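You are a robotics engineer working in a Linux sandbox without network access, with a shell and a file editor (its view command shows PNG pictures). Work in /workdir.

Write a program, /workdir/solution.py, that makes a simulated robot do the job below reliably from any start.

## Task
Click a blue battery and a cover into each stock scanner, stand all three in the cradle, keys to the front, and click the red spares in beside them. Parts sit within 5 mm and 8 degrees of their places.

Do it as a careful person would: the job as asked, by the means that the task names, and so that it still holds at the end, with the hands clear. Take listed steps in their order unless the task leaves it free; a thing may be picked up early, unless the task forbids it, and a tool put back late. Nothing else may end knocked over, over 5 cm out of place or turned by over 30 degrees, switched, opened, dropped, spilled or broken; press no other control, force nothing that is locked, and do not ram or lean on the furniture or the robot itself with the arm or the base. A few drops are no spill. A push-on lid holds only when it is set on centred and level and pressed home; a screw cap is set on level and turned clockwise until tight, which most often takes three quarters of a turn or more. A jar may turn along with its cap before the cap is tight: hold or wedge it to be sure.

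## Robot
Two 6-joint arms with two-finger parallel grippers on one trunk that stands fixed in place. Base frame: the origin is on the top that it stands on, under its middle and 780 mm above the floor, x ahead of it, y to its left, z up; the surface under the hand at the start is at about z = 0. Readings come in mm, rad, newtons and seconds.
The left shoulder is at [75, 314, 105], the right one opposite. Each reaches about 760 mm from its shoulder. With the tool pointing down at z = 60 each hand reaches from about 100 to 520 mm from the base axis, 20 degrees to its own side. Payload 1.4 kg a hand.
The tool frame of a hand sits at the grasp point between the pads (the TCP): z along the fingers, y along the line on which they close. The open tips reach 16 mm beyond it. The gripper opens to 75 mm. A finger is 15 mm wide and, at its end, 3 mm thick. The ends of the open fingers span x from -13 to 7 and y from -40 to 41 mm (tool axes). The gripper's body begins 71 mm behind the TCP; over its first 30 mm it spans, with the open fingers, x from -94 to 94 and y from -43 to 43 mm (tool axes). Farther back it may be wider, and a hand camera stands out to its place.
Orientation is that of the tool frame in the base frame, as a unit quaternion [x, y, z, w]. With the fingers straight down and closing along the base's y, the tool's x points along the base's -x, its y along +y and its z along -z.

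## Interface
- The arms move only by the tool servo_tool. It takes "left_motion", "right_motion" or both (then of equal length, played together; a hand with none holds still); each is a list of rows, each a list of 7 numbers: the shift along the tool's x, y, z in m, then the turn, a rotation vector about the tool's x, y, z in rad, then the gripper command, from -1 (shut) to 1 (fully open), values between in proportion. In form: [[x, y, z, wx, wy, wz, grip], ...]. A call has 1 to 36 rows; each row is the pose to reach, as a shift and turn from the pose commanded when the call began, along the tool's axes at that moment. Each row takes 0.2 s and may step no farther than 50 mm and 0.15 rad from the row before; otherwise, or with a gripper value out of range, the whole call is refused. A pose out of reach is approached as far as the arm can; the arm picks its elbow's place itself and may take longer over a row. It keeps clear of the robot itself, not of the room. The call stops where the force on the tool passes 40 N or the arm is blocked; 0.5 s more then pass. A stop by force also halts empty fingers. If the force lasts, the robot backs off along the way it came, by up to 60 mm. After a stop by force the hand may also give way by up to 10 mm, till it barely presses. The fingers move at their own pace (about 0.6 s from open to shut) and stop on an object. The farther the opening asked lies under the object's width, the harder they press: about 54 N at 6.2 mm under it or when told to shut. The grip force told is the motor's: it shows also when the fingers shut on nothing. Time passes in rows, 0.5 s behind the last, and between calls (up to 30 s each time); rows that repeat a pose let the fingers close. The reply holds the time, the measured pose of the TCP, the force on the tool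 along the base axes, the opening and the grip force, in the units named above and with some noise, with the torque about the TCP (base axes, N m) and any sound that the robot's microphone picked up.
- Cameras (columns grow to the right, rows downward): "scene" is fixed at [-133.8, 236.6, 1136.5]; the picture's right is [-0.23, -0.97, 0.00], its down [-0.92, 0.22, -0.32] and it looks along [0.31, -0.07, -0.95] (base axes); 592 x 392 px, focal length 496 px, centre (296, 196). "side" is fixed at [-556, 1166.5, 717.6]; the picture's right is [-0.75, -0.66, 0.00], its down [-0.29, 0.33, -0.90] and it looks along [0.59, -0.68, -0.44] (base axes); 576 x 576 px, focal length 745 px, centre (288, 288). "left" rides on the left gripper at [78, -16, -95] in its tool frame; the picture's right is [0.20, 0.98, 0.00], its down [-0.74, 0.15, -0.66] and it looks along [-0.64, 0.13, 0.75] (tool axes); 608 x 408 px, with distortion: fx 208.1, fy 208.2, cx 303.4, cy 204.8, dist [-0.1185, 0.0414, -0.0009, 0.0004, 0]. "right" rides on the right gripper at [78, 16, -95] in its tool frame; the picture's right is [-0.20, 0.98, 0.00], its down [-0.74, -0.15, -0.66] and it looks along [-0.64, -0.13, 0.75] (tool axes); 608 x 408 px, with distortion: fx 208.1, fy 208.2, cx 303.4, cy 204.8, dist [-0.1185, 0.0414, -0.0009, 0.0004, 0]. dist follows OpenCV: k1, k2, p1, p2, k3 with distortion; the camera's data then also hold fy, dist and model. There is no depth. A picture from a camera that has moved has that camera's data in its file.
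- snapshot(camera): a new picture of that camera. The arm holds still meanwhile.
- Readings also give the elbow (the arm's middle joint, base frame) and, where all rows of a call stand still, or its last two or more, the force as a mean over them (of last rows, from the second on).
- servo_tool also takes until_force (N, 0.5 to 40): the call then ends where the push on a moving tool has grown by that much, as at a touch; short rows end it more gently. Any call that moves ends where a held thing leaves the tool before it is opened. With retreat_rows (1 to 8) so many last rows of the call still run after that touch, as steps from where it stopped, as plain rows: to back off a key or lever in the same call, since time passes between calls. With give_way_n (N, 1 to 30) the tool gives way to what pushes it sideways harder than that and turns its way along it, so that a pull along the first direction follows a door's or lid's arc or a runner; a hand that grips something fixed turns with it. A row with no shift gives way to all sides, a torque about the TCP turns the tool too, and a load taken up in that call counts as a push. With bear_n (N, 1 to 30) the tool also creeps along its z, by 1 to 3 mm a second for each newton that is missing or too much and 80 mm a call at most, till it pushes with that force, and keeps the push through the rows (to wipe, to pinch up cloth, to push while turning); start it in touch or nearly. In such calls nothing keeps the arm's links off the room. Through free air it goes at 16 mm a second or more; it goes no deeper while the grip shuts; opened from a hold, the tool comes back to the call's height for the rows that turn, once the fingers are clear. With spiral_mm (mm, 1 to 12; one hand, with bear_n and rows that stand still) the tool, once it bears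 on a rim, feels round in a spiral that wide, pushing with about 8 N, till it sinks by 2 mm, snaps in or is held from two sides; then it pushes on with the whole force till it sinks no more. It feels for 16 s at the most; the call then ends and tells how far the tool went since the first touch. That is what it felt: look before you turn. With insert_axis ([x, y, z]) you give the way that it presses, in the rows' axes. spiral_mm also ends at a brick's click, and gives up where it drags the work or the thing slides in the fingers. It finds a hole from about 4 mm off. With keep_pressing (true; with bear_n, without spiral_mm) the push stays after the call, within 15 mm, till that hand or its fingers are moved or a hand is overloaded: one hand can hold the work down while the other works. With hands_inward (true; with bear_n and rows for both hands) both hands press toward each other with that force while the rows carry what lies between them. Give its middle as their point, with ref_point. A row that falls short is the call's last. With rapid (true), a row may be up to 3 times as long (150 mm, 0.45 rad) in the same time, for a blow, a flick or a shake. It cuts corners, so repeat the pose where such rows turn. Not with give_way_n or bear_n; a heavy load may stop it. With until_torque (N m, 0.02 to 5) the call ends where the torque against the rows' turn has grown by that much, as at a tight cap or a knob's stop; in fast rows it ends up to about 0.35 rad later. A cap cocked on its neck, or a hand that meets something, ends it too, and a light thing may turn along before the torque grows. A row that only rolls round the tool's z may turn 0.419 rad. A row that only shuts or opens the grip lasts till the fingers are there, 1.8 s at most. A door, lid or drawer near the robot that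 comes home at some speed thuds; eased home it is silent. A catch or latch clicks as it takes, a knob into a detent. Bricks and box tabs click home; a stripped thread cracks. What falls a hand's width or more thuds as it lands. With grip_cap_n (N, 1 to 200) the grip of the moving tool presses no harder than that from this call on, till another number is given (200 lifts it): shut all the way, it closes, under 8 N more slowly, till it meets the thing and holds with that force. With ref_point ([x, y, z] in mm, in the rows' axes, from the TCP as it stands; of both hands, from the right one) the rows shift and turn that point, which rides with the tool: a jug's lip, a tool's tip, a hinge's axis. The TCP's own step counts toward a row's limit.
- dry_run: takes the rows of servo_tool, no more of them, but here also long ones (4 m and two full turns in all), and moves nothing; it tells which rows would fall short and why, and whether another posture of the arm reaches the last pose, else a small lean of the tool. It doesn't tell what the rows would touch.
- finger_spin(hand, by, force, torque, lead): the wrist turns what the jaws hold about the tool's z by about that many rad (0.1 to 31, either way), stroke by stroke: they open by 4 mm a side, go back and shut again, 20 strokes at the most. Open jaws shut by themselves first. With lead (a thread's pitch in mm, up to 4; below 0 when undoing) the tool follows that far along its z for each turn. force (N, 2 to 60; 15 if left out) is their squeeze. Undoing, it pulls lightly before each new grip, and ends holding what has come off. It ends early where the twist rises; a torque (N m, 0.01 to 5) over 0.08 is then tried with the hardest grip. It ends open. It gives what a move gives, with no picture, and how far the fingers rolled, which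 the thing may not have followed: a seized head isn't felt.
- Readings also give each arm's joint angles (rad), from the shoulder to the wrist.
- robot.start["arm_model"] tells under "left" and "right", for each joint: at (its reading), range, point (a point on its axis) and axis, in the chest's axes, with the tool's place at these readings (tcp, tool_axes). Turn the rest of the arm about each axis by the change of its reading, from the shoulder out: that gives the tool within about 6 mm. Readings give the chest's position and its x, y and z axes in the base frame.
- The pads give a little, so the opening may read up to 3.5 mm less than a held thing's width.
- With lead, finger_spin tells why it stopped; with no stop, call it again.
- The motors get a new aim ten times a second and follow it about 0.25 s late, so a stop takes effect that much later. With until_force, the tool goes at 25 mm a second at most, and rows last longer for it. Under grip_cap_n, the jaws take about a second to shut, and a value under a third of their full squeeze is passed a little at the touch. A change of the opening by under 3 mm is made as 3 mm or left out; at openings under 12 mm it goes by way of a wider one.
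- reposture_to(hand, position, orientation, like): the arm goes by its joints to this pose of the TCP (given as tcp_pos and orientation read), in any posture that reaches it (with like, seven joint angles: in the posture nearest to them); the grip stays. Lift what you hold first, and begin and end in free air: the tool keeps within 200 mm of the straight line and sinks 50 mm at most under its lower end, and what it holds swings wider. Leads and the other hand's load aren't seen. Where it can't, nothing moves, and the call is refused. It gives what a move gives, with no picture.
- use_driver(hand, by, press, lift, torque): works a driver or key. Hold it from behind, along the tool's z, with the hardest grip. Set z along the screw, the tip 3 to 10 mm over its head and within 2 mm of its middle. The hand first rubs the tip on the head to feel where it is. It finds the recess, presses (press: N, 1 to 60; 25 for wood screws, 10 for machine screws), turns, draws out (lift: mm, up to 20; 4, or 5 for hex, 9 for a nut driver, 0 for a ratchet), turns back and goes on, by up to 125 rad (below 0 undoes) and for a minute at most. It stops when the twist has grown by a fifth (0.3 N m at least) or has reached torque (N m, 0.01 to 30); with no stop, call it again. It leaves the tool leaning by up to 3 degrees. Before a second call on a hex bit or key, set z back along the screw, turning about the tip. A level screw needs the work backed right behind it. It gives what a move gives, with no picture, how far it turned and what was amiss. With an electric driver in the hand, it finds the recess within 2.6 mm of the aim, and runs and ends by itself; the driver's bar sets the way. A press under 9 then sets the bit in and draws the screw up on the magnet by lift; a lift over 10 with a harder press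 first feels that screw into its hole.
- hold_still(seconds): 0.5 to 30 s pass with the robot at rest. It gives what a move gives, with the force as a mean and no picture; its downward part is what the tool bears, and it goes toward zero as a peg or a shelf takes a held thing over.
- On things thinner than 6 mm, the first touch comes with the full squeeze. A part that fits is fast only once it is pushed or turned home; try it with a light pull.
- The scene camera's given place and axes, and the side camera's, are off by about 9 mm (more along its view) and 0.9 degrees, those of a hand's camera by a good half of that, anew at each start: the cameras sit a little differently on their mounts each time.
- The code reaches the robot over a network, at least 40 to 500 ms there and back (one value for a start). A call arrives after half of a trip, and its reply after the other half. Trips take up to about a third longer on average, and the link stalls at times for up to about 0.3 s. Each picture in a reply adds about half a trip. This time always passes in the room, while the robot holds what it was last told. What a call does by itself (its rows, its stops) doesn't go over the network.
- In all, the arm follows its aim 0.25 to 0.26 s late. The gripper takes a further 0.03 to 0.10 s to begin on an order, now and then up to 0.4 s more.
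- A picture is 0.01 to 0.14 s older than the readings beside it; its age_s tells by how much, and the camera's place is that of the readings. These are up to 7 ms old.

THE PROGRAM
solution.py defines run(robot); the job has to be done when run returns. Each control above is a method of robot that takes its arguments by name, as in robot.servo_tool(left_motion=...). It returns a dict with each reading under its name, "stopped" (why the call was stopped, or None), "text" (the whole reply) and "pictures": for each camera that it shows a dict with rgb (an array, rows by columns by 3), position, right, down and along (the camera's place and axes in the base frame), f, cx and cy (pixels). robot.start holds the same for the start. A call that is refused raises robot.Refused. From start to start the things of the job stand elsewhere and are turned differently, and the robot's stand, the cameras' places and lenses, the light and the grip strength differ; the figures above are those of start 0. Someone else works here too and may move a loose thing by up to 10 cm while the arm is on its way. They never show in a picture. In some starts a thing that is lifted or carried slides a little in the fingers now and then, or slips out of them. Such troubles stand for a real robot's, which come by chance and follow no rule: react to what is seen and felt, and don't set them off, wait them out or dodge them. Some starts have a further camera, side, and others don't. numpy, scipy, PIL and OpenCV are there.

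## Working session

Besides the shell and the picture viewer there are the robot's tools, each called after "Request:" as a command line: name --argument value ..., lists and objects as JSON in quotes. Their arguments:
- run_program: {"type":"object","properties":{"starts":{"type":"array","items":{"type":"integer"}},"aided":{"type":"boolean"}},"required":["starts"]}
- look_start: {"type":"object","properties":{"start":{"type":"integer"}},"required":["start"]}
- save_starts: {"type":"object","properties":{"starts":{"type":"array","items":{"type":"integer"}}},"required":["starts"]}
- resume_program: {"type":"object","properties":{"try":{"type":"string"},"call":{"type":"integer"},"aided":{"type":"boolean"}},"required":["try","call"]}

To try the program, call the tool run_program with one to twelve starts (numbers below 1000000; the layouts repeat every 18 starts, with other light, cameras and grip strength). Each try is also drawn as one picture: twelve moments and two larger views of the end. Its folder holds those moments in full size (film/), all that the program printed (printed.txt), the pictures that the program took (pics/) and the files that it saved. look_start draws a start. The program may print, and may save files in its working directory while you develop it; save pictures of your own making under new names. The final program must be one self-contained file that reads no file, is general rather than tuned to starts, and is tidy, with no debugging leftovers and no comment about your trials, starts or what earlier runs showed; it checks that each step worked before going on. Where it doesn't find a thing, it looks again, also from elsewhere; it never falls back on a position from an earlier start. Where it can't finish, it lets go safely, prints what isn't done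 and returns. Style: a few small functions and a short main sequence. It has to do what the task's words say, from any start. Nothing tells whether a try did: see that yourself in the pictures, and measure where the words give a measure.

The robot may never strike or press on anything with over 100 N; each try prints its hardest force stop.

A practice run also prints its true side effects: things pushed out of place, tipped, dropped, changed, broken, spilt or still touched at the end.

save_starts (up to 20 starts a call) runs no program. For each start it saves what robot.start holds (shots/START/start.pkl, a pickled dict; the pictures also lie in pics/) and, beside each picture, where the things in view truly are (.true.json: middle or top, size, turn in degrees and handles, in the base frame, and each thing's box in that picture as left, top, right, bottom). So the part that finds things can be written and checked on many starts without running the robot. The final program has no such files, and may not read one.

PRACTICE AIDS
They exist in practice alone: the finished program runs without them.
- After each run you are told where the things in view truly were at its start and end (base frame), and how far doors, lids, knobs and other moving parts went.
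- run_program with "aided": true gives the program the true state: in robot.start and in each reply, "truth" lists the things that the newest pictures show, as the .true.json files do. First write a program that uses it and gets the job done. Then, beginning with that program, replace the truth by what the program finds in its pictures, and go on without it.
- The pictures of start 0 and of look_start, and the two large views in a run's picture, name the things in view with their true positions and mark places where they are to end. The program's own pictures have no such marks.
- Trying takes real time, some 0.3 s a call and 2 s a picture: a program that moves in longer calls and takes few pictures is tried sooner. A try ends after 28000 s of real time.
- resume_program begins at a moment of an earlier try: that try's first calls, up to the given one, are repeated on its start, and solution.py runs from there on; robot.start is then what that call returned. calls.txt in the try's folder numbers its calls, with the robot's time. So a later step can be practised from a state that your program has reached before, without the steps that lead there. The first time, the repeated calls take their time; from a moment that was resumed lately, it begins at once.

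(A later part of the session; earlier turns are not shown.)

```bash
cd /workdir/dev; cat src/p4.py
```

```text
# ---------------------------------------------------------------- handling

TIGHT, ENOUGH, PLENTY = -4, 2, 5
GRASP_HEIGHTS = {BATTERY: 25, SPARE: 27, COVER: 24}
LEANS = (0, 45, 62, 90, 180)
# Places to lay things down and to hand a scanner over, in the cradle's frame.
SPOTS = [(x, y, 0) for y in (-283, -420, -510, 310) for x in (-40, 38, -118, 135)]
HAND_OVER = hand_pose((-25, -260, 122), 90, 65) @ inv(hand_pose((15, 0, 18), 180))
BY_THE_TOP = pose((-58, 0, 10), -Y * 90 * DEG) @ hand_pose(0 * Z, 0, 20)
# Bearing, radius and tilt of the places from which each hand looks for its parts.
LOOKOUTS = {"left": [(70, 230, 20), (52, 330, 25), (45, 300, 15), (60, 380, 20), (90, 230, 15),
                     (50, 200, 10)],
            "right": [(35, 260, 10), (15, 400, 20), (15, 300, 10), (25, 180, 0), (25, 380, 10),
                      (5, 380, 10), (45, 200, 10), (0, 230, 5), (60, 280, 10)]}


def grasps(kind, T, shifts=(0,), tilts=(0, 10, 20, 35, 42), widest=60):
    """Poses of the hand in the frame of a part that lies at T, each with its opening."""
    rest = rest_of(T)
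    level = pose(kind.size * Z / 2) @ inv(rest)
    ground, top = apply(inv(level), kind.hull)[:, 2].min(), np.abs(rest[2, :3]) @ kind.size / 2
    height = ground + GRASP_HEIGHTS.get(kind, 18) if rest is RESTS[0] else max(ground + 19, top - 15)
    for tilt, shift, yaw in itertools.product(tilts, shifts, (0, 180, 90, -90)):
        grasp = level @ hand_pose((*shift * rest[:2, 0], height + abs(tilt) / 20), yaw, tilt)
        span = np.abs(grasp[:3, 1]) @ kind.size
        on_the_hump = kind.is_scanner and span < 50 and grasp[0, 3] < 35
        if span < widest and not on_the_hump:
            yield grasp, min(75, span + 11)
    if kind is CLOSED and rest is RESTS[0] and widest > COVER.size[0]:
        for tilt, yaw in itertools.product(tilts, (90, -90)):
            yield hand_pose(SEAT + (GRASP_HEIGHTS[COVER] - 3) * Z, yaw, tilt), 75


def room_at(hand, boxes, kind, place, grasp, opening, slack=1):
    """The room for a hand that grips a part from its sides at a place, and on the way down."""
    if abs((place @ grasp)[2, 1]) > .6:
        return -99
    boxes = boxes + [floor(apply(place, kind.hull)[:, 2].min() - 5)]
    room = min(PLENTY, hand.room(place @ grasp, boxes, opening, slack))
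    if room < TIGHT:
        return room
    return min(room, hand.room(above(place @ grasp, 45), boxes, opening, slack + 7))


def choose(bench, hand, part, options, start, goals, least=ENOUGH):
    """The first grasp and opening with about the most room at start and at a goal, if any."""
    room, best = functools.partial(room_at, hand, bench.obstacles(part), part.kind), None
    for option in jumbled(options, 2 * bench.failures):
        at_start = room(start, *option)
        for goal in goals:
            if at_start >= least and (at_both := min(at_start, room(goal, *option))) >= least:
                best, least = option, at_both + 1
        if least > PLENTY:
            break
    return best


def cramped(bench, hand, part, T):
    return not choose(bench, hand, part, grasps(part.kind, T), T, [T])


def roomiest(bench, hand, goals):
    """The first of the goals where the hand has enough room to set its load, else the best."""
    boxes, best, most = bench.obstacles(), None, TIGHT - 2
    for goal in goals:
        room = room_at(hand, boxes, hand.load.kind, goal, inv(hand.load.in_hand), hand.span + 11, 6)
        if room > most:
            best, most = goal, room
        if most >= ENOUGH:
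            break
    return best


def space(bench, part, place):
    """How far a part would be from all else if it lay at a place."""
    points = np.vstack([part.kind.hull, part.kind.hull * (.66, 0, 1)])
    return distance(apply(place, points), bench.obstacles(part)).min()


def free_places(bench, part, lean):
    """Poses to set a part down in: flat, or leaning so that it tips onto its underside."""
    places = (bench.frame @ flat(spot, yaw) for spot in SPOTS for yaw in range(-90, 270, 30))
    free = itertools.islice((place for place in places if space(bench, part, place) > 12), 40)
    turns = [part.kind.leaning(axis, lean) for axis in (X, -X, Y, -Y)[:4 if lean % 180 else 1]]
    return jumbled((place @ turn for place in free for turn in turns), 5 * bench.failures)


def approach(bench, hand, part, target, opening):
    """Hover over a pose in a part's frame; false if the part turns out to have been moved."""
    planned = part.pose
    bench.go(hand, above(part.pose @ target, 45))
    hand.grip(opening)
    for height in (25, 21):
        if height == 25 or not bench.track(hand, part):
            bench.locate(hand, part)
        if max(gap(planned, part.pose)) > 12:
            return False
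        hand.settle(above(part.pose @ target, height))
    return True


def take(bench, hand, part, grasp, opening):
    """Pick a part up; false if that has to be planned anew."""
    say('take', hand.side, part.kind.name, six(grasp), opening)  # dev
    if not approach(bench, hand, part, grasp, opening):
        return False
    for depth in (0, 7, 14):  # it may lie lower than it looks
        place = pose(-depth * Z) @ part.pose
        if depth:
            hand.grip(opening)
        for _ in range(2):
            hand.line(place @ grasp, until_force=12)
            if gap(hand.tool, place @ grasp)[0] < 9:
                break
        else:
            raise Trouble(f"the fingers do not get round the {part.kind.name}")
        hand.settle(place @ grasp)
        say('grasp', part.kind.name, depth, six(inv(place @ grasp) @ hand.tool))  # dev
        in_hand = inv(hand.tool) @ place
        if hand.grip(0) > 10:
            break
    hand.hold(part, in_hand)
    hand.view()
    hand.shift(35 * Z)
    hand.view()
    return True


def let_go(bench, hand, leaning=False):
    """Open the fingers and draw them clear."""
    part, opening, hand.load = hand.load, max(hand.span, hand.value("width")) + 12, None
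    bench.place(part, part.kind.settled(hand.tool @ part.in_hand), astray=part.lost)
    hand.grip(min(75, opening))
    back = hand.tool @ pose(-70 * Z)
    leaning = leaning and hand.room(back, bench.walls, 75, 40) > TIGHT
    hand.line(back if leaning else pose(50 * Z) @ hand.tool)


def put(bench, hand, places):
    """Set the load down in one of the free places; false if the hand has room in none."""
    part, place = hand.load, roomiest(bench, hand, places)
    if place is None:
        return False
    bench.go(hand, pose(45 * Z) @ place @ inv(part.in_hand))
    hand.view()
    hand.settle(pose(28 * Z) @ place @ inv(part.in_hand))
    hand.line(pose(-16 * Z) @ place @ inv(part.in_hand), until_force=8)
    say('put', xyzw(place), place[2, :3] * 100, six(inv(place) @ hand.tool @ part.in_hand))  # dev
    part.lost = place[2, 2] < .9
    let_go(bench, hand, leaning=part.lost)
    if not part.lost:
        bench.locate(hand, part)
    return True


def set_down(bench, hand):
    if not any(put(bench, hand, free_places(bench, hand.load, lean)) for lean in LEANS):
        raise NoRoom(f"there is no room to set the {hand.load.kind.name} down")


def lay_anew(bench, first, part, suits, least):
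    """Either hand lays a part where it suits, or tips it back, or else takes it to more room."""
    kind, tilt = part.kind, np.arccos(np.clip(part.pose[2, 2], -1, 1)) / DEG
    shifts = (0, 45, -45) if kind.is_scanner else (0,)
    options = list(grasps(kind, part.pose, shifts, (0, 20, 40, -20, -40, 55), 72))
    if abs(part.pose[2, 0]) > .7:
        options += grasps(kind, np.eye(4), shifts, (45, -45))
    hands = [hand for hand in (first, bench.other(first)) if not hand.load
             and choose(bench, hand, part, options, part.pose, [part.pose], least)]
    steepest = tilt + 25 if least < ENOUGH else max(1, tilt - 8)
    for lean in (lean for lean in LEANS if hands and lean < steepest):
        places = [place for place in free_places(bench, part, lean) if lean or suits(place)]
        places = jumbled(places, 99 * (lean > max(1, tilt - 8)))
        for hand in hands:
            if option := choose(bench, hand, part, options, part.pose, places, least):
                say('lay anew', hand.side, lean, len(places))  # dev
                if take(bench, hand, part, *option) and not put(bench, hand, places):
                    set_down(bench, hand)
                return True
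    return False


def drags(part):
    """Ways to slide an empty scanner, each with the place for the fingertips in its well."""
    if part.kind is EMPTY and part.pose[2, 2] > .97:
        for length, slant in itertools.product((-90, 90, -150, 150), (.35, -.35, 0)):
            way = length * np.array([1, slant, 0])
            yield part.pose[:3, :3] @ way, part.pose @ pose(SEAT + np.sign(way) * (12, 5, 0))


def pushes(part):
    """Ways to slide any part, each with the place for the fingertips behind it."""
    for length, yaw in itertools.product((60, 130, 200, 270, 340), (0, 180, 90, -90)):
        frame = flat(part.kind.middle(part.pose), heading(part.pose[:3, 0]) + yaw)
        back = apply(inv(frame) @ part.pose, part.kind.hull)[:, 0].min()
        yield length * frame[:3, 0], frame @ flat((back - 12, 0, -3), 90)


def plan_slide(bench, hand, part, ways, least):
    """A way that ends where the fingers get round a part, and the hand's pose in its frame."""
    margin = min(ENOUGH, space(bench, part, part.pose) - 6)
    for way, tips in ways(part):
        middle, end = pose(way / 2) @ part.pose, pose(way) @ part.pose
        touches = [(inv(part.pose) @ tips @ hand_pose(0 * Z, yaw, tilt) @ pose(turn=X * roll * DEG)
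                    @ pose(-16 * Z), 0)
                   for roll, tilt, yaw in itertools.product((0, 15, -15), (0, 15, 30), (0, 180))]
        if (all(space(bench, part, T) > margin for T in (middle, end))
                and not cramped(bench, hand, part, part.kind.settled(end))
                and (touch := choose(bench, hand, part, touches, part.pose, [end], least))):
            return way, touch[0]


def slide(bench, hand, part, ways, least):
    """Drag or push a part with the shut fingers, out of a place where they find no room."""
    plan = not hand.load and cramped(bench, hand, part, part.pose) and plan_slide(
        bench, hand, part, ways, least)
    if not plan:
        return False
    way, touch = plan
    say('slide', hand.side, ways.__name__, way, six(touch))  # dev
    hand.grip(30)
    if approach(bench, hand, part, touch, 30):
        hand.grip(0)
        hand.line(pose(-8 * (ways is drags) * Z) @ part.pose @ touch, until_force=5)
        start = hand.tool[:3, 3]
        hand.shift(way, stride=6, **({"bear_n": 2} if ways is drags else {"until_force": 15}))
        say('slide end', six(inv(part.pose) @ hand.tool @ inv(touch)))  # dev
        bench.place(part, pose(hand.tool[:3, 3] - start) @ part.pose)
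        part.lost = ways is pushes
        hand.shift(60 * Z)
        hand.grip(65)
        if not part.lost:
            bench.locate(hand, part)
    return True


def pick(bench, hand, part, goals, shifts=(0,)):
    """Pick a part up so that it can be set at a goal; lay it anew or pull it out if need be."""
    def plan(T, least=ENOUGH):
        return rest_of(T) is RESTS[0] and choose(
            bench, hand, part, grasps(part.kind, T, shifts), T, goals, least)

    if hand.load and roomiest(bench, hand, goals) is None:
        set_down(bench, hand)
    for _ in range(8):
        if hand.load:
            return
        if part.lost:
            bench.search(part)
        for least in (ENOUGH, TIGHT):
            if option := plan(part.pose, least):
                take(bench, hand, part, *option)
            if (option or slide(bench, hand, part, drags, ENOUGH)
                    or lay_anew(bench, hand, part, plan, least)
                    or any(slide(bench, one, part, pushes, least) for one in bench.hands)):
                break
        else:
            break
    part.lost = True
    raise Trouble(f"the {part.kind.name} cannot be picked up")


def handiest(bench, hand, kind, near):
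    """The part of a kind to deal with next: the held one, a fallen one, else a free one near by."""
    def waiting():
        return [part for part in bench.all(kind) if not (part.laid_out and kind is EMPTY)]

    def rank(part):
        return (part.vain_searches, not (part.lost or part.astray),
                cramped(bench, hand, part, part.pose), norm((part.pose - near)[:2, 3]))

    if hand.load:
        return hand.load
    if all(part.vain_searches for part in waiting()):
        known = sum(not part.lost for part in bench.all(kind))
        bench.survey(hand, {kind: known + 1}, LOOKOUTS[hand.side])
    if not waiting():
        raise Trouble(f"no {kind.name} is to be seen")
    part = min(waiting(), key=rank)
    if part.lost:
        bench.search(part)
    return part


def lower(bench, hand, host, seat, heights):
    """Bring the load over a seat of host by sight and set it in; returns how high it stays."""
    def over(height):
        return pose(height * Z) @ host.pose @ seat @ inv(hand.load.in_hand)

    if host.lost:
        bench.search(host)
    for _ in range(3):
        planned = host.pose
        bench.go(hand, over(heights[0]))
        bench.locate(hand, host)
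        if max(gap(planned, host.pose)) < 15:
            break
    for height in heights[1:-1]:
        hand.settle(over(height), .6)
        bench.track(hand, host)
        true_offset(host, hand, seat)  # dev
    hand.settle(over(heights[-1]), .6)
    say('over', six(inv(host.pose @ seat) @ hand.tool @ hand.load.in_hand))  # dev
    hand.clicked = False
    hand.line(over(-6), until_force=6)
    say('touch', six(inv(host.pose @ seat) @ hand.tool @ hand.load.in_hand))  # dev
    if (hand.tool - over(0))[2, 3] > 2.5:
        hand.bear(8, 4, spiral_mm=4)
        say('spiral', six(inv(host.pose @ seat) @ hand.tool @ hand.load.in_hand))  # dev
    return (hand.tool - over(0))[2, 3]


def click_in(bench, hand, host, seat):
    """Press the load home on a seat of host and let go; false, with it in hand, if no click."""
    part, pressed = hand.load, 6
    goal = roomiest(bench, hand, part.kind.alike(host.pose @ seat))
    if goal is None:
        say('no room at seat')  # dev
        return False
    seat = inv(host.pose) @ goal
    fits = lower(bench, hand, host, seat, (80, 45, 20, 9, 8)) < 12
    for force in (14, 22, 30) if fits else ():
        if not hand.clicked and force == 22:
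            hand.bear(10, 4, spiral_mm=3)
            say('spiral', six(inv(host.pose @ seat) @ hand.tool @ hand.load.in_hand))  # dev
        if not hand.clicked:
            hand.bear(pressed := force, 12)
            say('pressed', six(inv(host.pose @ seat) @ hand.tool @ hand.load.in_hand))  # dev
    hand.shift(.45 * pressed * Z)
    print(part.kind.name, part.pose[:2, 3].round(), 'on', bench.parts.index(host), hand.clicked, pressed)  # dev
    if not (fits and hand.clicked):
        hand.shift(45 * Z)
        return False
    let_go(bench, hand)
    part.share = 0
    return True


def recover(bench, afresh):
    """After a trouble: note what was dropped, lift the hands; afresh, set their loads down too."""
    for hand in bench.hands:
        if hand.load and not hand.holding:
            say('DROP', hand.side, hand.load.kind.name, hand.load.kind.middle(hand.tool @ hand.load.in_hand))  # dev
            hand.load.lost = True
            let_go(bench, hand)
        elif hand.tool[2, 3] < 90:
            hand.shift((90 - hand.tool[2, 3]) * Z)
        if hand.load and afresh:
            set_down(bench, hand)


# ---------------------------------------------------------------- the job

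def explore(bench):
    """Find the parts and the cradle."""
    left, right = bench.hands
    bench.survey(left, {EMPTY: 3}, LOOKOUTS["left"][:2])
    bench.survey(left, {CRADLE: 1},
                 [(-20, 180, 10), (0, 200, 15), (-40, 200, 10), (20, 180, 10), (-10, 160, 20)])
    if not bench.all(CRADLE):
        raise Trouble("the cradle is not to be seen")
    bench.fence()
    bench.survey(left, {EMPTY: 3}, LOOKOUTS["left"][2:])
    bench.look_out(right, 66, 380, 25, [CRADLE])
    bench.survey(right, {BATTERY: 3, SPARE: 2, COVER: 3}, LOOKOUTS["right"])
    bench.fence()
    for part in bench.parts: say('MAP', part.kind.name, xyzw(part.pose), '%.2f' % part.share)  # dev


def lay_out(bench, to_go):
    """The left hand brings a scanner to where both hands reach it."""
    scanner = handiest(bench, bench.left, EMPTY, bench.left.base)
    spots = [bench.frame @ flat(spot, -90) for spot in SPOTS[:4]]
    spots = [spot for spot in spots if space(bench, scanner, spot) > ENOUGH]
    pick(bench, bench.left, scanner, spots[:to_go], (0, -20, 20))
    if not put(bench, bench.left, spots[:to_go]):
        raise NoRoom("there is no room to lay the scanner out")
    scanner.laid_out = True


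def fit(bench, kind, before, after):
    """The right hand clicks a part into a scanner, trying one scanner after the other."""
    hosts = list(RANDOM.permutation(bench.all(before)))
    if not hosts:
        raise Trouble(f"no {before.name} is to be seen")
    part = handiest(bench, bench.right, kind, bench.right.base)
    pick(bench, bench.right, part, kind.alike(hosts[0].pose @ pose(SEAT)))
    for host in hosts:
        if click_in(bench, bench.right, host, pose(SEAT)):
            host.kind = after
            return
    raise Trouble(f"the {kind.name} does not click")


def hand_over(bench, scanner):
    """The right hand raises a scanner upright; the left takes its top, from the keys' side."""
    (left, right), goal = bench.hands, bench.frame @ HAND_OVER
    pick(bench, right, scanner, [goal], (15, 30))
    bench.go(right, goal @ inv(scanner.in_hand))
    right.view()
    held = right.tool @ scanner.in_hand
    left.grip(75)
    bench.go(left, held @ BY_THE_TOP @ pose(-80 * Z), alone=False)
    for back, doubt in ((45, 10), (25, 3), (0, 3), (0, 3)):
        sight = left.view().find(CLOSED, inv(left.camera) @ held, np.repeat((doubt, doubt / 3), 3))
        say('keys %.2f' % sight.share, six(inv(held) @ left.camera @ sight.pose))  # dev
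        if sight.share < .6:
            break
        held = left.camera @ sight.pose
        left.settle(held @ BY_THE_TOP @ pose(-back * Z))
    if sight.share < .6 or not 45 < left.grip(0) < 58:
        left.grip(75)
        left.line(left.tool @ pose(-60 * Z))
        raise Trouble("the left hand does not get hold of the scanner")
    right.load = None
    left.hold(scanner, inv(left.tool) @ held)
    right.grip(75)
    right.line(right.tool @ pose(-50 * Z))
    bench.park(right)
    left.check_grip()


def insert(bench, scanner, seat):
    """The left hand gets hold of a scanner's top and sets it into a pocket."""
    left = bench.left
    if scanner.in_hand is None and rest_of(scanner.pose) is not RESTS[0] and (option := choose(
            bench, left, scanner, grasps(CLOSED, scanner.pose, (-55,)), scanner.pose,
            [bench.cradle.pose @ seat])):
        take(bench, left, scanner, *option)
    if not left.load:
        hand_over(bench, scanner)
    left.view()
    if lower(bench, left, bench.cradle, seat, (55, 42, 38)) > 6:
        left.shift(50 * Z)
        raise Trouble("the scanner does not go into its pocket")
    let_go(bench, left)
    sight = left.view().find(CLOSED, inv(left.camera) @ bench.cradle.pose @ seat, (3,) * 6)
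    say('stood %.2f %d' % (sight.share, sight.support), six(inv(bench.cradle.pose @ seat) @ left.camera @ sight.pose))  # dev
    if sight.share < .45:
        scanner.lost = True
        raise Trouble("the scanner does not stand in its pocket")


def stand(bench, pocket):
    """Stand a scanner in a pocket of the cradle, keys to the front."""
    seat = pose(pocket + 43 * Z, Y * 90 * DEG) @ pose(-10.25 * Z)
    scanner = bench.left.load or handiest(bench, bench.right, CLOSED, bench.frame @ HAND_OVER)
    if scanner.in_hand is not None or max(gap(scanner.pose, bench.cradle.pose @ seat)) > 9:
        insert(bench, scanner, seat)
    scanner.share = 0
    bench.in_cradle.append((CLOSED, seat))


def add_spare(bench):
    """The right hand clicks a spare into a free bay of the cradle."""
    bays = [pose(bay) for bay in BAYS
            if all(gap(pose(bay), seat)[0] > 1 for _, seat in bench.in_cradle)]
    spare = handiest(bench, bench.right, SPARE, bench.right.base)
    pick(bench, bench.right, spare, [T for bay in bays for T in SPARE.alike(bench.cradle.pose @ bay)])
    for bay in bays:
        if click_in(bench, bench.right, bench.cradle, bay):
            bench.in_cradle.append((SPARE, bay))
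            return
    raise Trouble("the red spare does not click")


def clear_away(bench):
    """Set down what the hands still hold and take them clear of the work."""
    for hand in bench.hands:
        with contextlib.suppress(NoRoom):
            recover(bench, afresh=True)
        if hand.load:
            hand.shift(-hand.tool[2, 3] * Z, until_force=8)
            let_go(bench, hand)
        bench.park(hand)


def attempt(bench, step, *details):
    """Try a step till it works; false if it never does, or if the arms keep meeting things."""
    for bench.failures in range(12):
        try:
            if bench.failures:
                recover(bench, afresh=bench.failures % 3 == 0)
            say('STEP', step.__name__)  # dev
            step(bench, *details)
            return True
        except (Trouble, bench.left.robot.Refused) as trouble:
            say('TROUBLE', trouble)  # dev
            print(f"{step.__name__}: {trouble}")
            if bench.left.knocks + bench.right.knocks > 3:
                break
    return False


def run(robot):
    bench = Bench(robot)
    steps = ([(explore,)] + [(lay_out, to_go) for to_go in (3, 2, 1)]
             + [(fit, BATTERY, EMPTY, LOADED)] * 3 + [(fit, COVER, LOADED, CLOSED)] * 3
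             + [(stand, pocket) for pocket in POCKETS] + [(add_spare,)] * 2)
    bench, steps = resumed(robot, bench, steps)  # dev
    while steps and attempt(bench, *steps[0]):
        steps.pop(0)
        bench.left_to_do = len(steps)  # dev
    attempt(bench, clear_away)
    print("Not done: " + ", ".join(step[0].__name__ for step in steps) if steps else "All done.")
```

```bash
cd /workdir/dev; cat src/tail.py; cat mk.py; cat g.sh; cat ed.py
```

```text
# ================= dev instrumentation
import pickle as _pk, time as _tm, traceback as _tb
np.set_printoptions(suppress=True, precision=1, linewidth=220)
_LOG = []; _OUT = open('dev.txt', 'w'); _S = dict(n=0, truth=[], pic=None)
def say(*a):
    print('[%d]' % _S['n'], *a, file=_OUT, flush=True)
class _Proxy:
    def __init__(s, robot):
        s._r = robot; s.start = robot.start; s.Refused = robot.Refused; _S['truth'] = robot.start.get('truth') or []
    def __getattr__(s, name):
        def call(**kw):
            _checkpoint(); _S['n'] += 1
            r = getattr(s._r, name)(**kw)
            if name == 'snapshot':
                _S['pic'] = (_S['n'], kw['camera'])
                if r.get('truth'): _S['truth'] = r['truth']
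                if r.get('heard'): say('   heard in snapshot', r['heard'])
                _LOG.append(dict(n=_S['n'], name=name, kw=kw, truth=r.get('truth'), pic={k: v for k, v in r['pictures'][kw['camera']].items() if k != 'rgb'}))
            else:
                _LOG.append(dict(n=_S['n'], name=name, kw=kw, r={k: v for k, v in r.items() if k not in ('pictures', 'truth')}))
                extra = [l for l in r['text'].split('\n') if not l.startswith(('time_s', 'left_', 'right_', 'chest', 'left joints', 'right joints', 'stops so far'))]
                extra = [l.replace('the force on the tool changed by as much as was asked; the commanded pose now lies on the row\'s line, as far along as the tool got', 'TOUCH') for l in extra]
                opts = {k: v for k, v in kw.items() if 'motion' not in k and k != 'insert_axis'}
                h = 'left' if 'left_motion' in kw else 'right'
                if extra or r.get('stopped') or opts:
                    say('   ', h, 't=%.0f' % r['time_s'], opts, 'p', r[h + '_tcp_pos'], 'F', r[h + '_ft_force'], 'w', r[h + '_width'], '|', ' / '.join(extra)[:400])
            return r
        return call
def six(T): return motion(T) * (1, 1, 1, 1 / DEG, 1 / DEG, 1 / DEG)
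def xyzw(T): return np.r_[T[:3, 3], heading(T[:3, 0])]
def truth(*keys):
    return [(t['name'][-7:], t['centre'], t.get('yaw'), t.get('tilt')) for t in _S['truth'] if any(k in t['name'] for k in keys) and 'cradle' not in t['name']]
_NAMES = {'blue': 'scanner battery', 'red': 'spare battery', 'cover': 'battery cover', 'cradle': 'scanner cradle'}
def true_of(kind, T):
    name = _NAMES.get(kind.name.split()[0], 'stock scanner'); c = apply(T, [kind.size * Z / 2])[0]
    ts = [t for t in _S['truth'] if t['name'] == name]
    return min(ts, key=lambda t: norm(np.array(t['centre']) - c)) if ts else None
def true_offset(host, hand, seat):
    L = hand.tool @ hand.load.in_hand; a, b = true_of(host.kind, host.pose), true_of(hand.load.kind, L)
    if not (a and b): return
    yaw = a['yaw'] + 90; yaw += 180 * round((heading(host.pose[:3, 0]) - yaw) / 180)
    H = flat((*a['centre'][:2], a['foot_top_z'][0]), yaw); h = 25 if hand.load.kind is CLOSED else hand.load.kind.size[2]
    est = apply(inv(host.pose) @ L, [h / 2 * Z])[0]; true = apply(inv(H), [b['centre']])[0]
    say('TRUE', hand.load.kind.name, 'true-est', true - est, 'tilt', b.get('tilt'), 'dyaw %.0f' % ((b['yaw'] - a['yaw'] + 45) % 90 - 45), 'est', six(inv(host.pose @ seat) @ L))
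_fit = View.fit
def _logged_fit(self, edges, T, spread):
    out = _fit(self, edges, T, spread)
    name, look = next(((k, i) for k, v in globals().items() if isinstance(v, Kind) for i, e in enumerate(v.looks) if e is edges), (None, 0))
    if name or out.share > 0:
        _LOG.append(dict(n=_S['n'], name='fit', pic=_S['pic'], kind=name, look=look, edges=None if name else edges, T0=T, spread=spread, T=out.pose, cov=out.covariance, share=out.share))
    return out
View.fit = _logged_fit
_view = Hand.view
def _logged_view(self):
    v = _view(self)
    _LOG.append(dict(n=_S['n'], name='view', side=self.side, tool=self.tool, mount=self.mount, errors=self.errors.copy(), reply={k: x for k, x in self.reply.items() if k not in ('pictures', 'truth')}))
    return v
Hand.view = _logged_view
import copy as _cp, glob as _gl
_STATES = {}; _init = Bench.__init__
def _bench_init(self, robot):
    _init(self, robot); _S['bench'] = self
Bench.__init__ = _bench_init
def _enc(v, b):
    if isinstance(v, Kind): return ('KIND', next(k for k, x in globals().items() if x is v))
    if isinstance(v, Part): return ('PART', b.parts.index(v)) if v in b.parts else None
    if isinstance(v, Arm): return ('HAND', b.hands.index(v))
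    if isinstance(v, (list, tuple)): return [_enc(x, b) for x in v]
    if isinstance(v, np.ndarray): return np.float32(v) if v.size > 999 else v.copy()
    if isinstance(v, dict): return {k: _enc(x, b) for k, x in v.items() if k not in ('pictures', 'truth')}
    return v
def _dec(v, b):
    if v == ('KIND', 'CARD') if isinstance(v, tuple) else False: return 'OLD'
    if isinstance(v, tuple) and len(v) == 2 and isinstance(v[0], str): return {'KIND': globals(), 'PART': b.parts, 'HAND': b.hands}[v[0]][v[1]]
    if isinstance(v, list): return [_dec(x, b) for x in v]
    if isinstance(v, np.ndarray) and v.dtype == np.float32: return np.float64(v)
    return v
def _checkpoint():
    b = _S.get('bench')
    if b is None: return
    skip = ('robot', 'finger_pictures', 'hands', 'parts', 'left', 'right', 'twists', 'limits', 'pivots', 'axes', 'zero', 'home', 'other', 'bench')
    d = lambda o: {k: _enc(v, b) for k, v in vars(o).items() if k not in skip}
    _STATES[_S['n']] = dict(bench=d(b), hands=[d(h) for h in b.hands], parts=[d(p) for p in b.parts])
def restore(robot, pattern, n):
    L = _pk.load(open(sorted(_gl.glob('/workdir/runs/' + pattern + '/log.pkl'))[-1], 'rb')); st = L['states'][n]
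    robot.start = _S['start'] = L['start']; _S['n'] = n
    b = Bench(robot); b.parts += [Part(None, None) for _ in st['parts']]
    for o, d in zip([b, *b.hands, *b.parts], [st['bench'], *st['hands'], *st['parts']]):
        vars(o).update({k: _dec(v, b) for k, v in d.items()})
    for h in b.hands: h.finger_pictures = [None] * 99
    for p in b.parts:
        if p.kind == 'OLD': p.kind, p.share = BATTERY, 0
    if 'walls' not in st['bench'] and b.frame is not None:
        f = b.frame; b.walls += [box(f, *m) for m in MARGINS] + [box(f @ CARD[0], *CARD[1:])]
    b.left.reply = b.right.reply = max((h.reply for h in b.hands), key=lambda r: r['time_s'])
    return b
def resumed(robot, bench, steps):
    if not RESUME: return bench, steps
    b = restore(robot, *RESUME)
    return b, steps[-getattr(b, 'left_to_do', len(steps)):]
_arm_send = Arm.send; _DICE = np.random.default_rng()
def _stress_send(self, steps, **options):
    rate = STRESS.get(self.side[0] + self.load.kind.name[:2], 0) if self.load and not options and self.value('grip_force') > 5 else 0
    if rate and _S.get('dropped', 0) < STRESS['most'] and _DICE.random() < rate * (len(steps) + 1) / 60:
        k = _DICE.integers(len(steps)); steps = (list(steps) + [steps[-1]] * 3)[:k + 3]; _S['dropped'] = _S.get('dropped', 0) + 1
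        rows = [[*map(float, motion(step) * (1e-3, 1e-3, 1e-3, 1, 1, 1)), -1 if j < k else min(1, (self.span + 14) / 37.5 - 1)] for j, step in enumerate(steps)]
        say('INJECTED', self.load.kind.name, self.load.kind.middle(self.tool @ steps[k] @ self.load.in_hand))
        self.reply.update(self.robot.servo_tool(**{self.side + '_motion': rows})); return self.reply['stopped']
    return _arm_send(self, steps, **options)
Arm.send = _stress_send
_main = run
def run(robot):
    t0 = _tm.process_time()
    try:
        _main(_Proxy(robot))
    except BaseException:
        say(_tb.format_exc()); print(_tb.format_exc()[-600:])
    finally:
        say('cpu', _tm.process_time() - t0)
        _checkpoint(); st = dict(_S.get('start') or robot.start)
        st['pictures'] = {k: {a: x for a, x in p.items() if a != 'rgb'} for k, p in st.get('pictures', {}).items()}
        _pk.dump(dict(start=st, log=_LOG, states=_STATES), open('log.pkl', 'wb'))
import sys,re,os
def load(parts=('p1','p2','p3','p4')):
    src=''.join(open(f'/workdir/dev/src/{p}.py').read() for p in parts)
    tmp='/workdir/dev/sol%d.tmp'%os.getpid(); open(tmp,'w').write(src+"\ndef say(*a): pass\ndef true_of(*a): pass\ndef six(T): return motion(T) * (1, 1, 1, 1 / DEG, 1 / DEG, 1 / DEG)\ndef xyzw(T): return np.r_[T[:3, 3], heading(T[:3, 0])]\n"); os.replace(tmp,'/workdir/dev/sol.py'); return src
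if __name__=='__main__':
    src=load(); a=sys.argv[1:]
    if a==['final']: src=''.join(l for l in src.splitlines(True) if not l.rstrip().endswith('# dev'))
    else: src+=open('/workdir/dev/src/tail.py').read()+'RESUME = %r\n'%((a[0]+'*',int(a[1])) if a else None,)
    if a!=['final']: src+='STRESS = %s\n'%__import__('os').environ.get('STRESS','{}')
    if len(a)>2: src+=open('/workdir/dev/'+a[2]).read()
    open('/workdir/solution.py','w').write(src)
#!/bin/bash
# g.sh RUN FROM TO : compact log
awk -v a=$2 -v b=$3 '{n=substr($1,2,length($1)-2)+0} n>=a && n<=b' /workdir/runs/$1/dev.txt | grep -v "^\[[0-9]*\]   obs [a-z]\|fallen?\|TRUE\|${4:-zzzz}" | sed "s#hardest press of base, trunk or arm so far: [0-9]* N##" | grep -v "| $" | cut -c1-${W:-190}
def sub(path, old, new, count=1):
    s=open(path).read()
    assert s.count(old)>=1, (path, old)
    open(path,'w').write(s.replace(old,new,count))
p1,p2,p3,p4,tail=['/workdir/dev/src/%s.py'%k for k in ('p1','p2','p3','p4','tail')]
```

```bash
cd /workdir/dev; ls /workdir/runs | tail -14; W=200 ./g.sh 031_start62 545 600 "calibrate" | head -70; cat t80.py; cat dv.py
```

```text
029_start47
030_start47
031_start54
031_start55
031_start56
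031_start57
031_start58
031_start59
031_start60
031_start61
031_start62
031_start63
031_start64
031_start65
[545] search scanner with cover 0 left [228.4  24.1  81. ]
[545]   best 0.95 95 [121.  107.1 113.5] [ 88.1  12.5 -45.6]
[545] TROUBLE no hand can get a look at the place
[545] STEP stand
[545] TROUBLE no hand can get a look at the place
[545] STEP stand
[545] TROUBLE no hand can get a look at the place
[545] STEP stand
[545] TROUBLE no hand can get a look at the place
[545] STEP stand
[545] TROUBLE no hand can get a look at the place
[545] STEP stand
[545] TROUBLE no hand can get a look at the place
[545] STEP stand
[545] TROUBLE no hand can get a look at the place
[545] STEP stand
[545] TROUBLE no hand can get a look at the place
[545] STEP stand
[547] search scanner with cover 0 left [121.  107.1 113.5]
[547]   best 0.91 129 [110.4  47.   29.5] [ -1.4  -2.9 -99.9]
[550] search scanner with cover 1 left [110.4  47.   29.5]
[550]   best 0.89 140 [106.7  44.   29.5] [  0.1   4.3 -99.9]
[550] FOUND scanner with cover [108.7  46.3  29.7] [  -0.6    1.5 -100. ] None
[550] lay anew right 45 160
[550] take right scanner with cover [ 45.   -0.   12.2   0.  -55.    0. ] 65.00000000000003
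[555] locate scanner with cover 0.72 58
[558] track scanner with cover 0.96
[566] grasp scanner with cover 0 [ 0.5  0.2  0.1  0.3  0.1 -0. ]
[568] inhand scanner with cover 0.88 75 [ 0.2 -0.1 -0.6 -0.  -0.6 -0.4] 0.88 72 [ 1.1  0.1 -0.6  0.1 -0.7 -1. ]
[570] inhand scanner with cover 0.98 83 [ 0.3 -0.  -0.5  0.5 -0.6 -0.5] 0.95 111 [ 1.3  0.2 -0.4  0.4 -0.8 -0.8]
[573] inhand scanner with cover 0.73 58 [-0.6  0.8 -0.5  0.2 -0.6 -1.7] 0.95 105 [-6.1  1.7 -0.2  0.7 -0.9 -2.5]
[577] put [206.8   7.   62.  -58.6] [70.7  0.  70.7] [-9.   1.5 -7.3 -0.3  0.9 -0.6]
[578]     right t=1179 {} p [231.7, -18.1, 96.4] F [0.3, 0.0, 0.9] w 65.6 | the right forearm leant on something, up to 6 N
[579]     right t=1180 {} p [246.0, -28.1, 107.8] F [-0.3, 1.2, 2.4] w 65.6 | right hand out of reach, approached as far as the arm can: row 4 (row 4: joint 4 at its end (1 is at the shoulder); short 
[580]     right t=1188 {} p [274.9, -303.5, 152.8] F [0.0, 0.1, 0.1] w 65.6 | the right forearm leant on something, up to 12 N / 
[583] search scanner with cover 0 left [203.8  14.9  16.2]
[583]   best 0.78 98 [222.6 -13.7  15. ] [  0.7  -1.3 100. ]
[588] search scanner with cover 1 right [222.6 -13.7  15. ]
[588]   best 0.86 136 [226.3 -11.   13.6] [ -0.6   0.2 100. ]
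[588] FOUND scanner with cover [224.2 -11.7  13.2] [ -0.3  -0.5 100. ] None
[588] take right scanner with cover [  15.    0.   18. -180.    0.    0.] 65.00000000000003
[591] locate scanner with cover 0.82 164
[593] track scanner with cover 0.74
[596] grasp scanner with cover 0 [ 0.1 -0.2 -0.1 -0.1  0.1  0.3]
[598] inhand scanner with cover 0.62 78 [ 0.   0.5  0.6  0.6  0.1 -0.5] 0.62 78 [-0.   0.6  0.6  0.8  0.2 -0.5]
[600] inhand scanner with cover 0.63 82 [-0.   0.6  0.6  0.6  0.3 -0.5] 0.66 86 [-0.   0.7  0.6  0.9  0.4 -0.6]
from dv import *
import sys
pat=sys.argv[1]; k=int(sys.argv[2])
for n in map(int,sys.argv[3:]):
    b=offline(pat,n); h=b.hands[k]; bx=[floor(0)]+b.obstacles(); c=h.clearances(h.joints,bx,h.balls(h.value('width')))
    L=h.links(h.joints); nod,wrist=h.pivots[4],h.pivots[3]; motor = nod + .7 * h.axes[4] * (h.axes[4] @ (nod - wrist))
    print(n,h.joints.round(2),'tcp',h.tool[:3,3].round(),'z',h.tool[:3,2].round(1),'elbow',apply(L[2],h.pivots[2:3])[0].round(),'wrist',apply(L[2],[wrist])[0].round(),'motor',apply(L[3],[motor])[0].round(),[(round(c[i]),bx[i][0][:3,3].round().tolist() if i<len(bx) else i-len(bx)) for i in np.argsort(c)[:3]])
import mk; mk.load()
from sol import *
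import vis0,pickle,time,types
from vis0 import sheet
np.set_printoptions(suppress=True,precision=2,linewidth=200)
UPRIGHT=CLOSED
KIND={'stock scanner':EMPTY,'scanner battery':BATTERY,'spare battery':SPARE,'battery cover':COVER,'scanner cradle':CRADLE}
def tp(t): return flat((t['centre'][0],t['centre'][1],t['foot_top_z'][0]),t['yaw']+90)
def overlay(v,items,s=2,gain=1.5,raw=None):
    im=cv2.resize(np.clip((v.image if raw is None else raw)*gain,0,255).astype(np.uint8),None,fx=s,fy=s,interpolation=cv2.INTER_CUBIC)
    h=cv2.resize(v.hidden,None,fx=s,fy=s)>.5; im[h^cv2.erode(h.astype(np.uint8),np.ones((3,3))).astype(bool)]=(255,0,255)
    for (e,T),col in zip(items,[(0,255,0),(255,60,60),(0,200,255),(255,255,255)]*9):
        for u in (v.lay_out(e,T)[1]+.5)*s-.5: cv2.circle(im,tuple(np.round(u*16).astype(int)),14,col,-1,cv2.LINE_AA,4)
    return im
import glob,json
from PIL import Image
def loadrun(pat):
    d=sorted(glob.glob('/workdir/runs/'+pat))[-1]; L=pickle.load(open(d+'/log.pkl','rb')); L['dir']=d; return L
def getview(L,n):
    e=next(e for e in L['log'] if e['n']==n and e['name']=='snapshot'); cam=e['kw']['camera']
    p=dict(e['pic'],rgb=np.array(Image.open(sorted((f for f in glob.glob(L['dir']+'/pics/*.png') if '/000_' not in f),key=lambda f:int(f.split('/')[-1].split('_')[0]))[snaps(L).index(n)-len(snaps(L))]).convert('RGB')))
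    v=View(p); v.raw=p['rgb']; v.truth=e['truth']
    w=next((x for x in L['log'] if x['n']==n and x['name']=='view'),None)
    if w:
        v.tool,v.mount,v.side,v.info=w['tool'],w['mount'],w['side'],w
        for s in gripper_solids(w['reply'][cam+'_width']): v.hide(apply(inv(v.mount),s))
    return v
def snaps(L): return [e['n'] for e in L['log'] if e['name']=='snapshot']
def offline(pat,n,pics=False):
    """the bench as it was after call n"""
    import sol,re
    src=open('/workdir/dev/src/tail.py').read()
    ns=dict(vars(sol)); import pickle as _pk, glob as _gl
    ns.update(_pk=_pk,_gl=_gl,_S={})
    exec(src[src.index('def _dec('):src.index('def _checkpoint')]+src[src.index('def restore('):src.index('def resumed')],ns)
    return ns['restore'](types.SimpleNamespace(),pat,n)
def why(b,hand,target,opening,*but):
    j,miss=hand.solve(target,reserve=.09); bx=b.obstacles(*but)[1:]
    c=[hand.clearance(j,[x],opening) for x in bx]; k=int(np.argmin(c))
    return 'miss %.1f'%miss,j.round(2),'room %.1f'%c[k],bx[k][0][:3,3].round(),bx[k][1]
def why(b,hand,target,opening,*but):
    j,miss=hand.solve(target,reserve=.09); bx=b.obstacles(*but); balls=hand.balls(opening)
    c=[min(hand.clearances(j,[x],balls)) for x in bx]; k=int(np.argmin(c))
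    d=distance(apply(target,balls[:,:3]),[bx[k]])-balls[:,3]
    return 'miss %.1f'%miss,j.round(1).tolist(),'room %.1f'%c[k],bx[k][0][:3,3].round().tolist(),'ball',int(d.argmin()),round(d.min())
```

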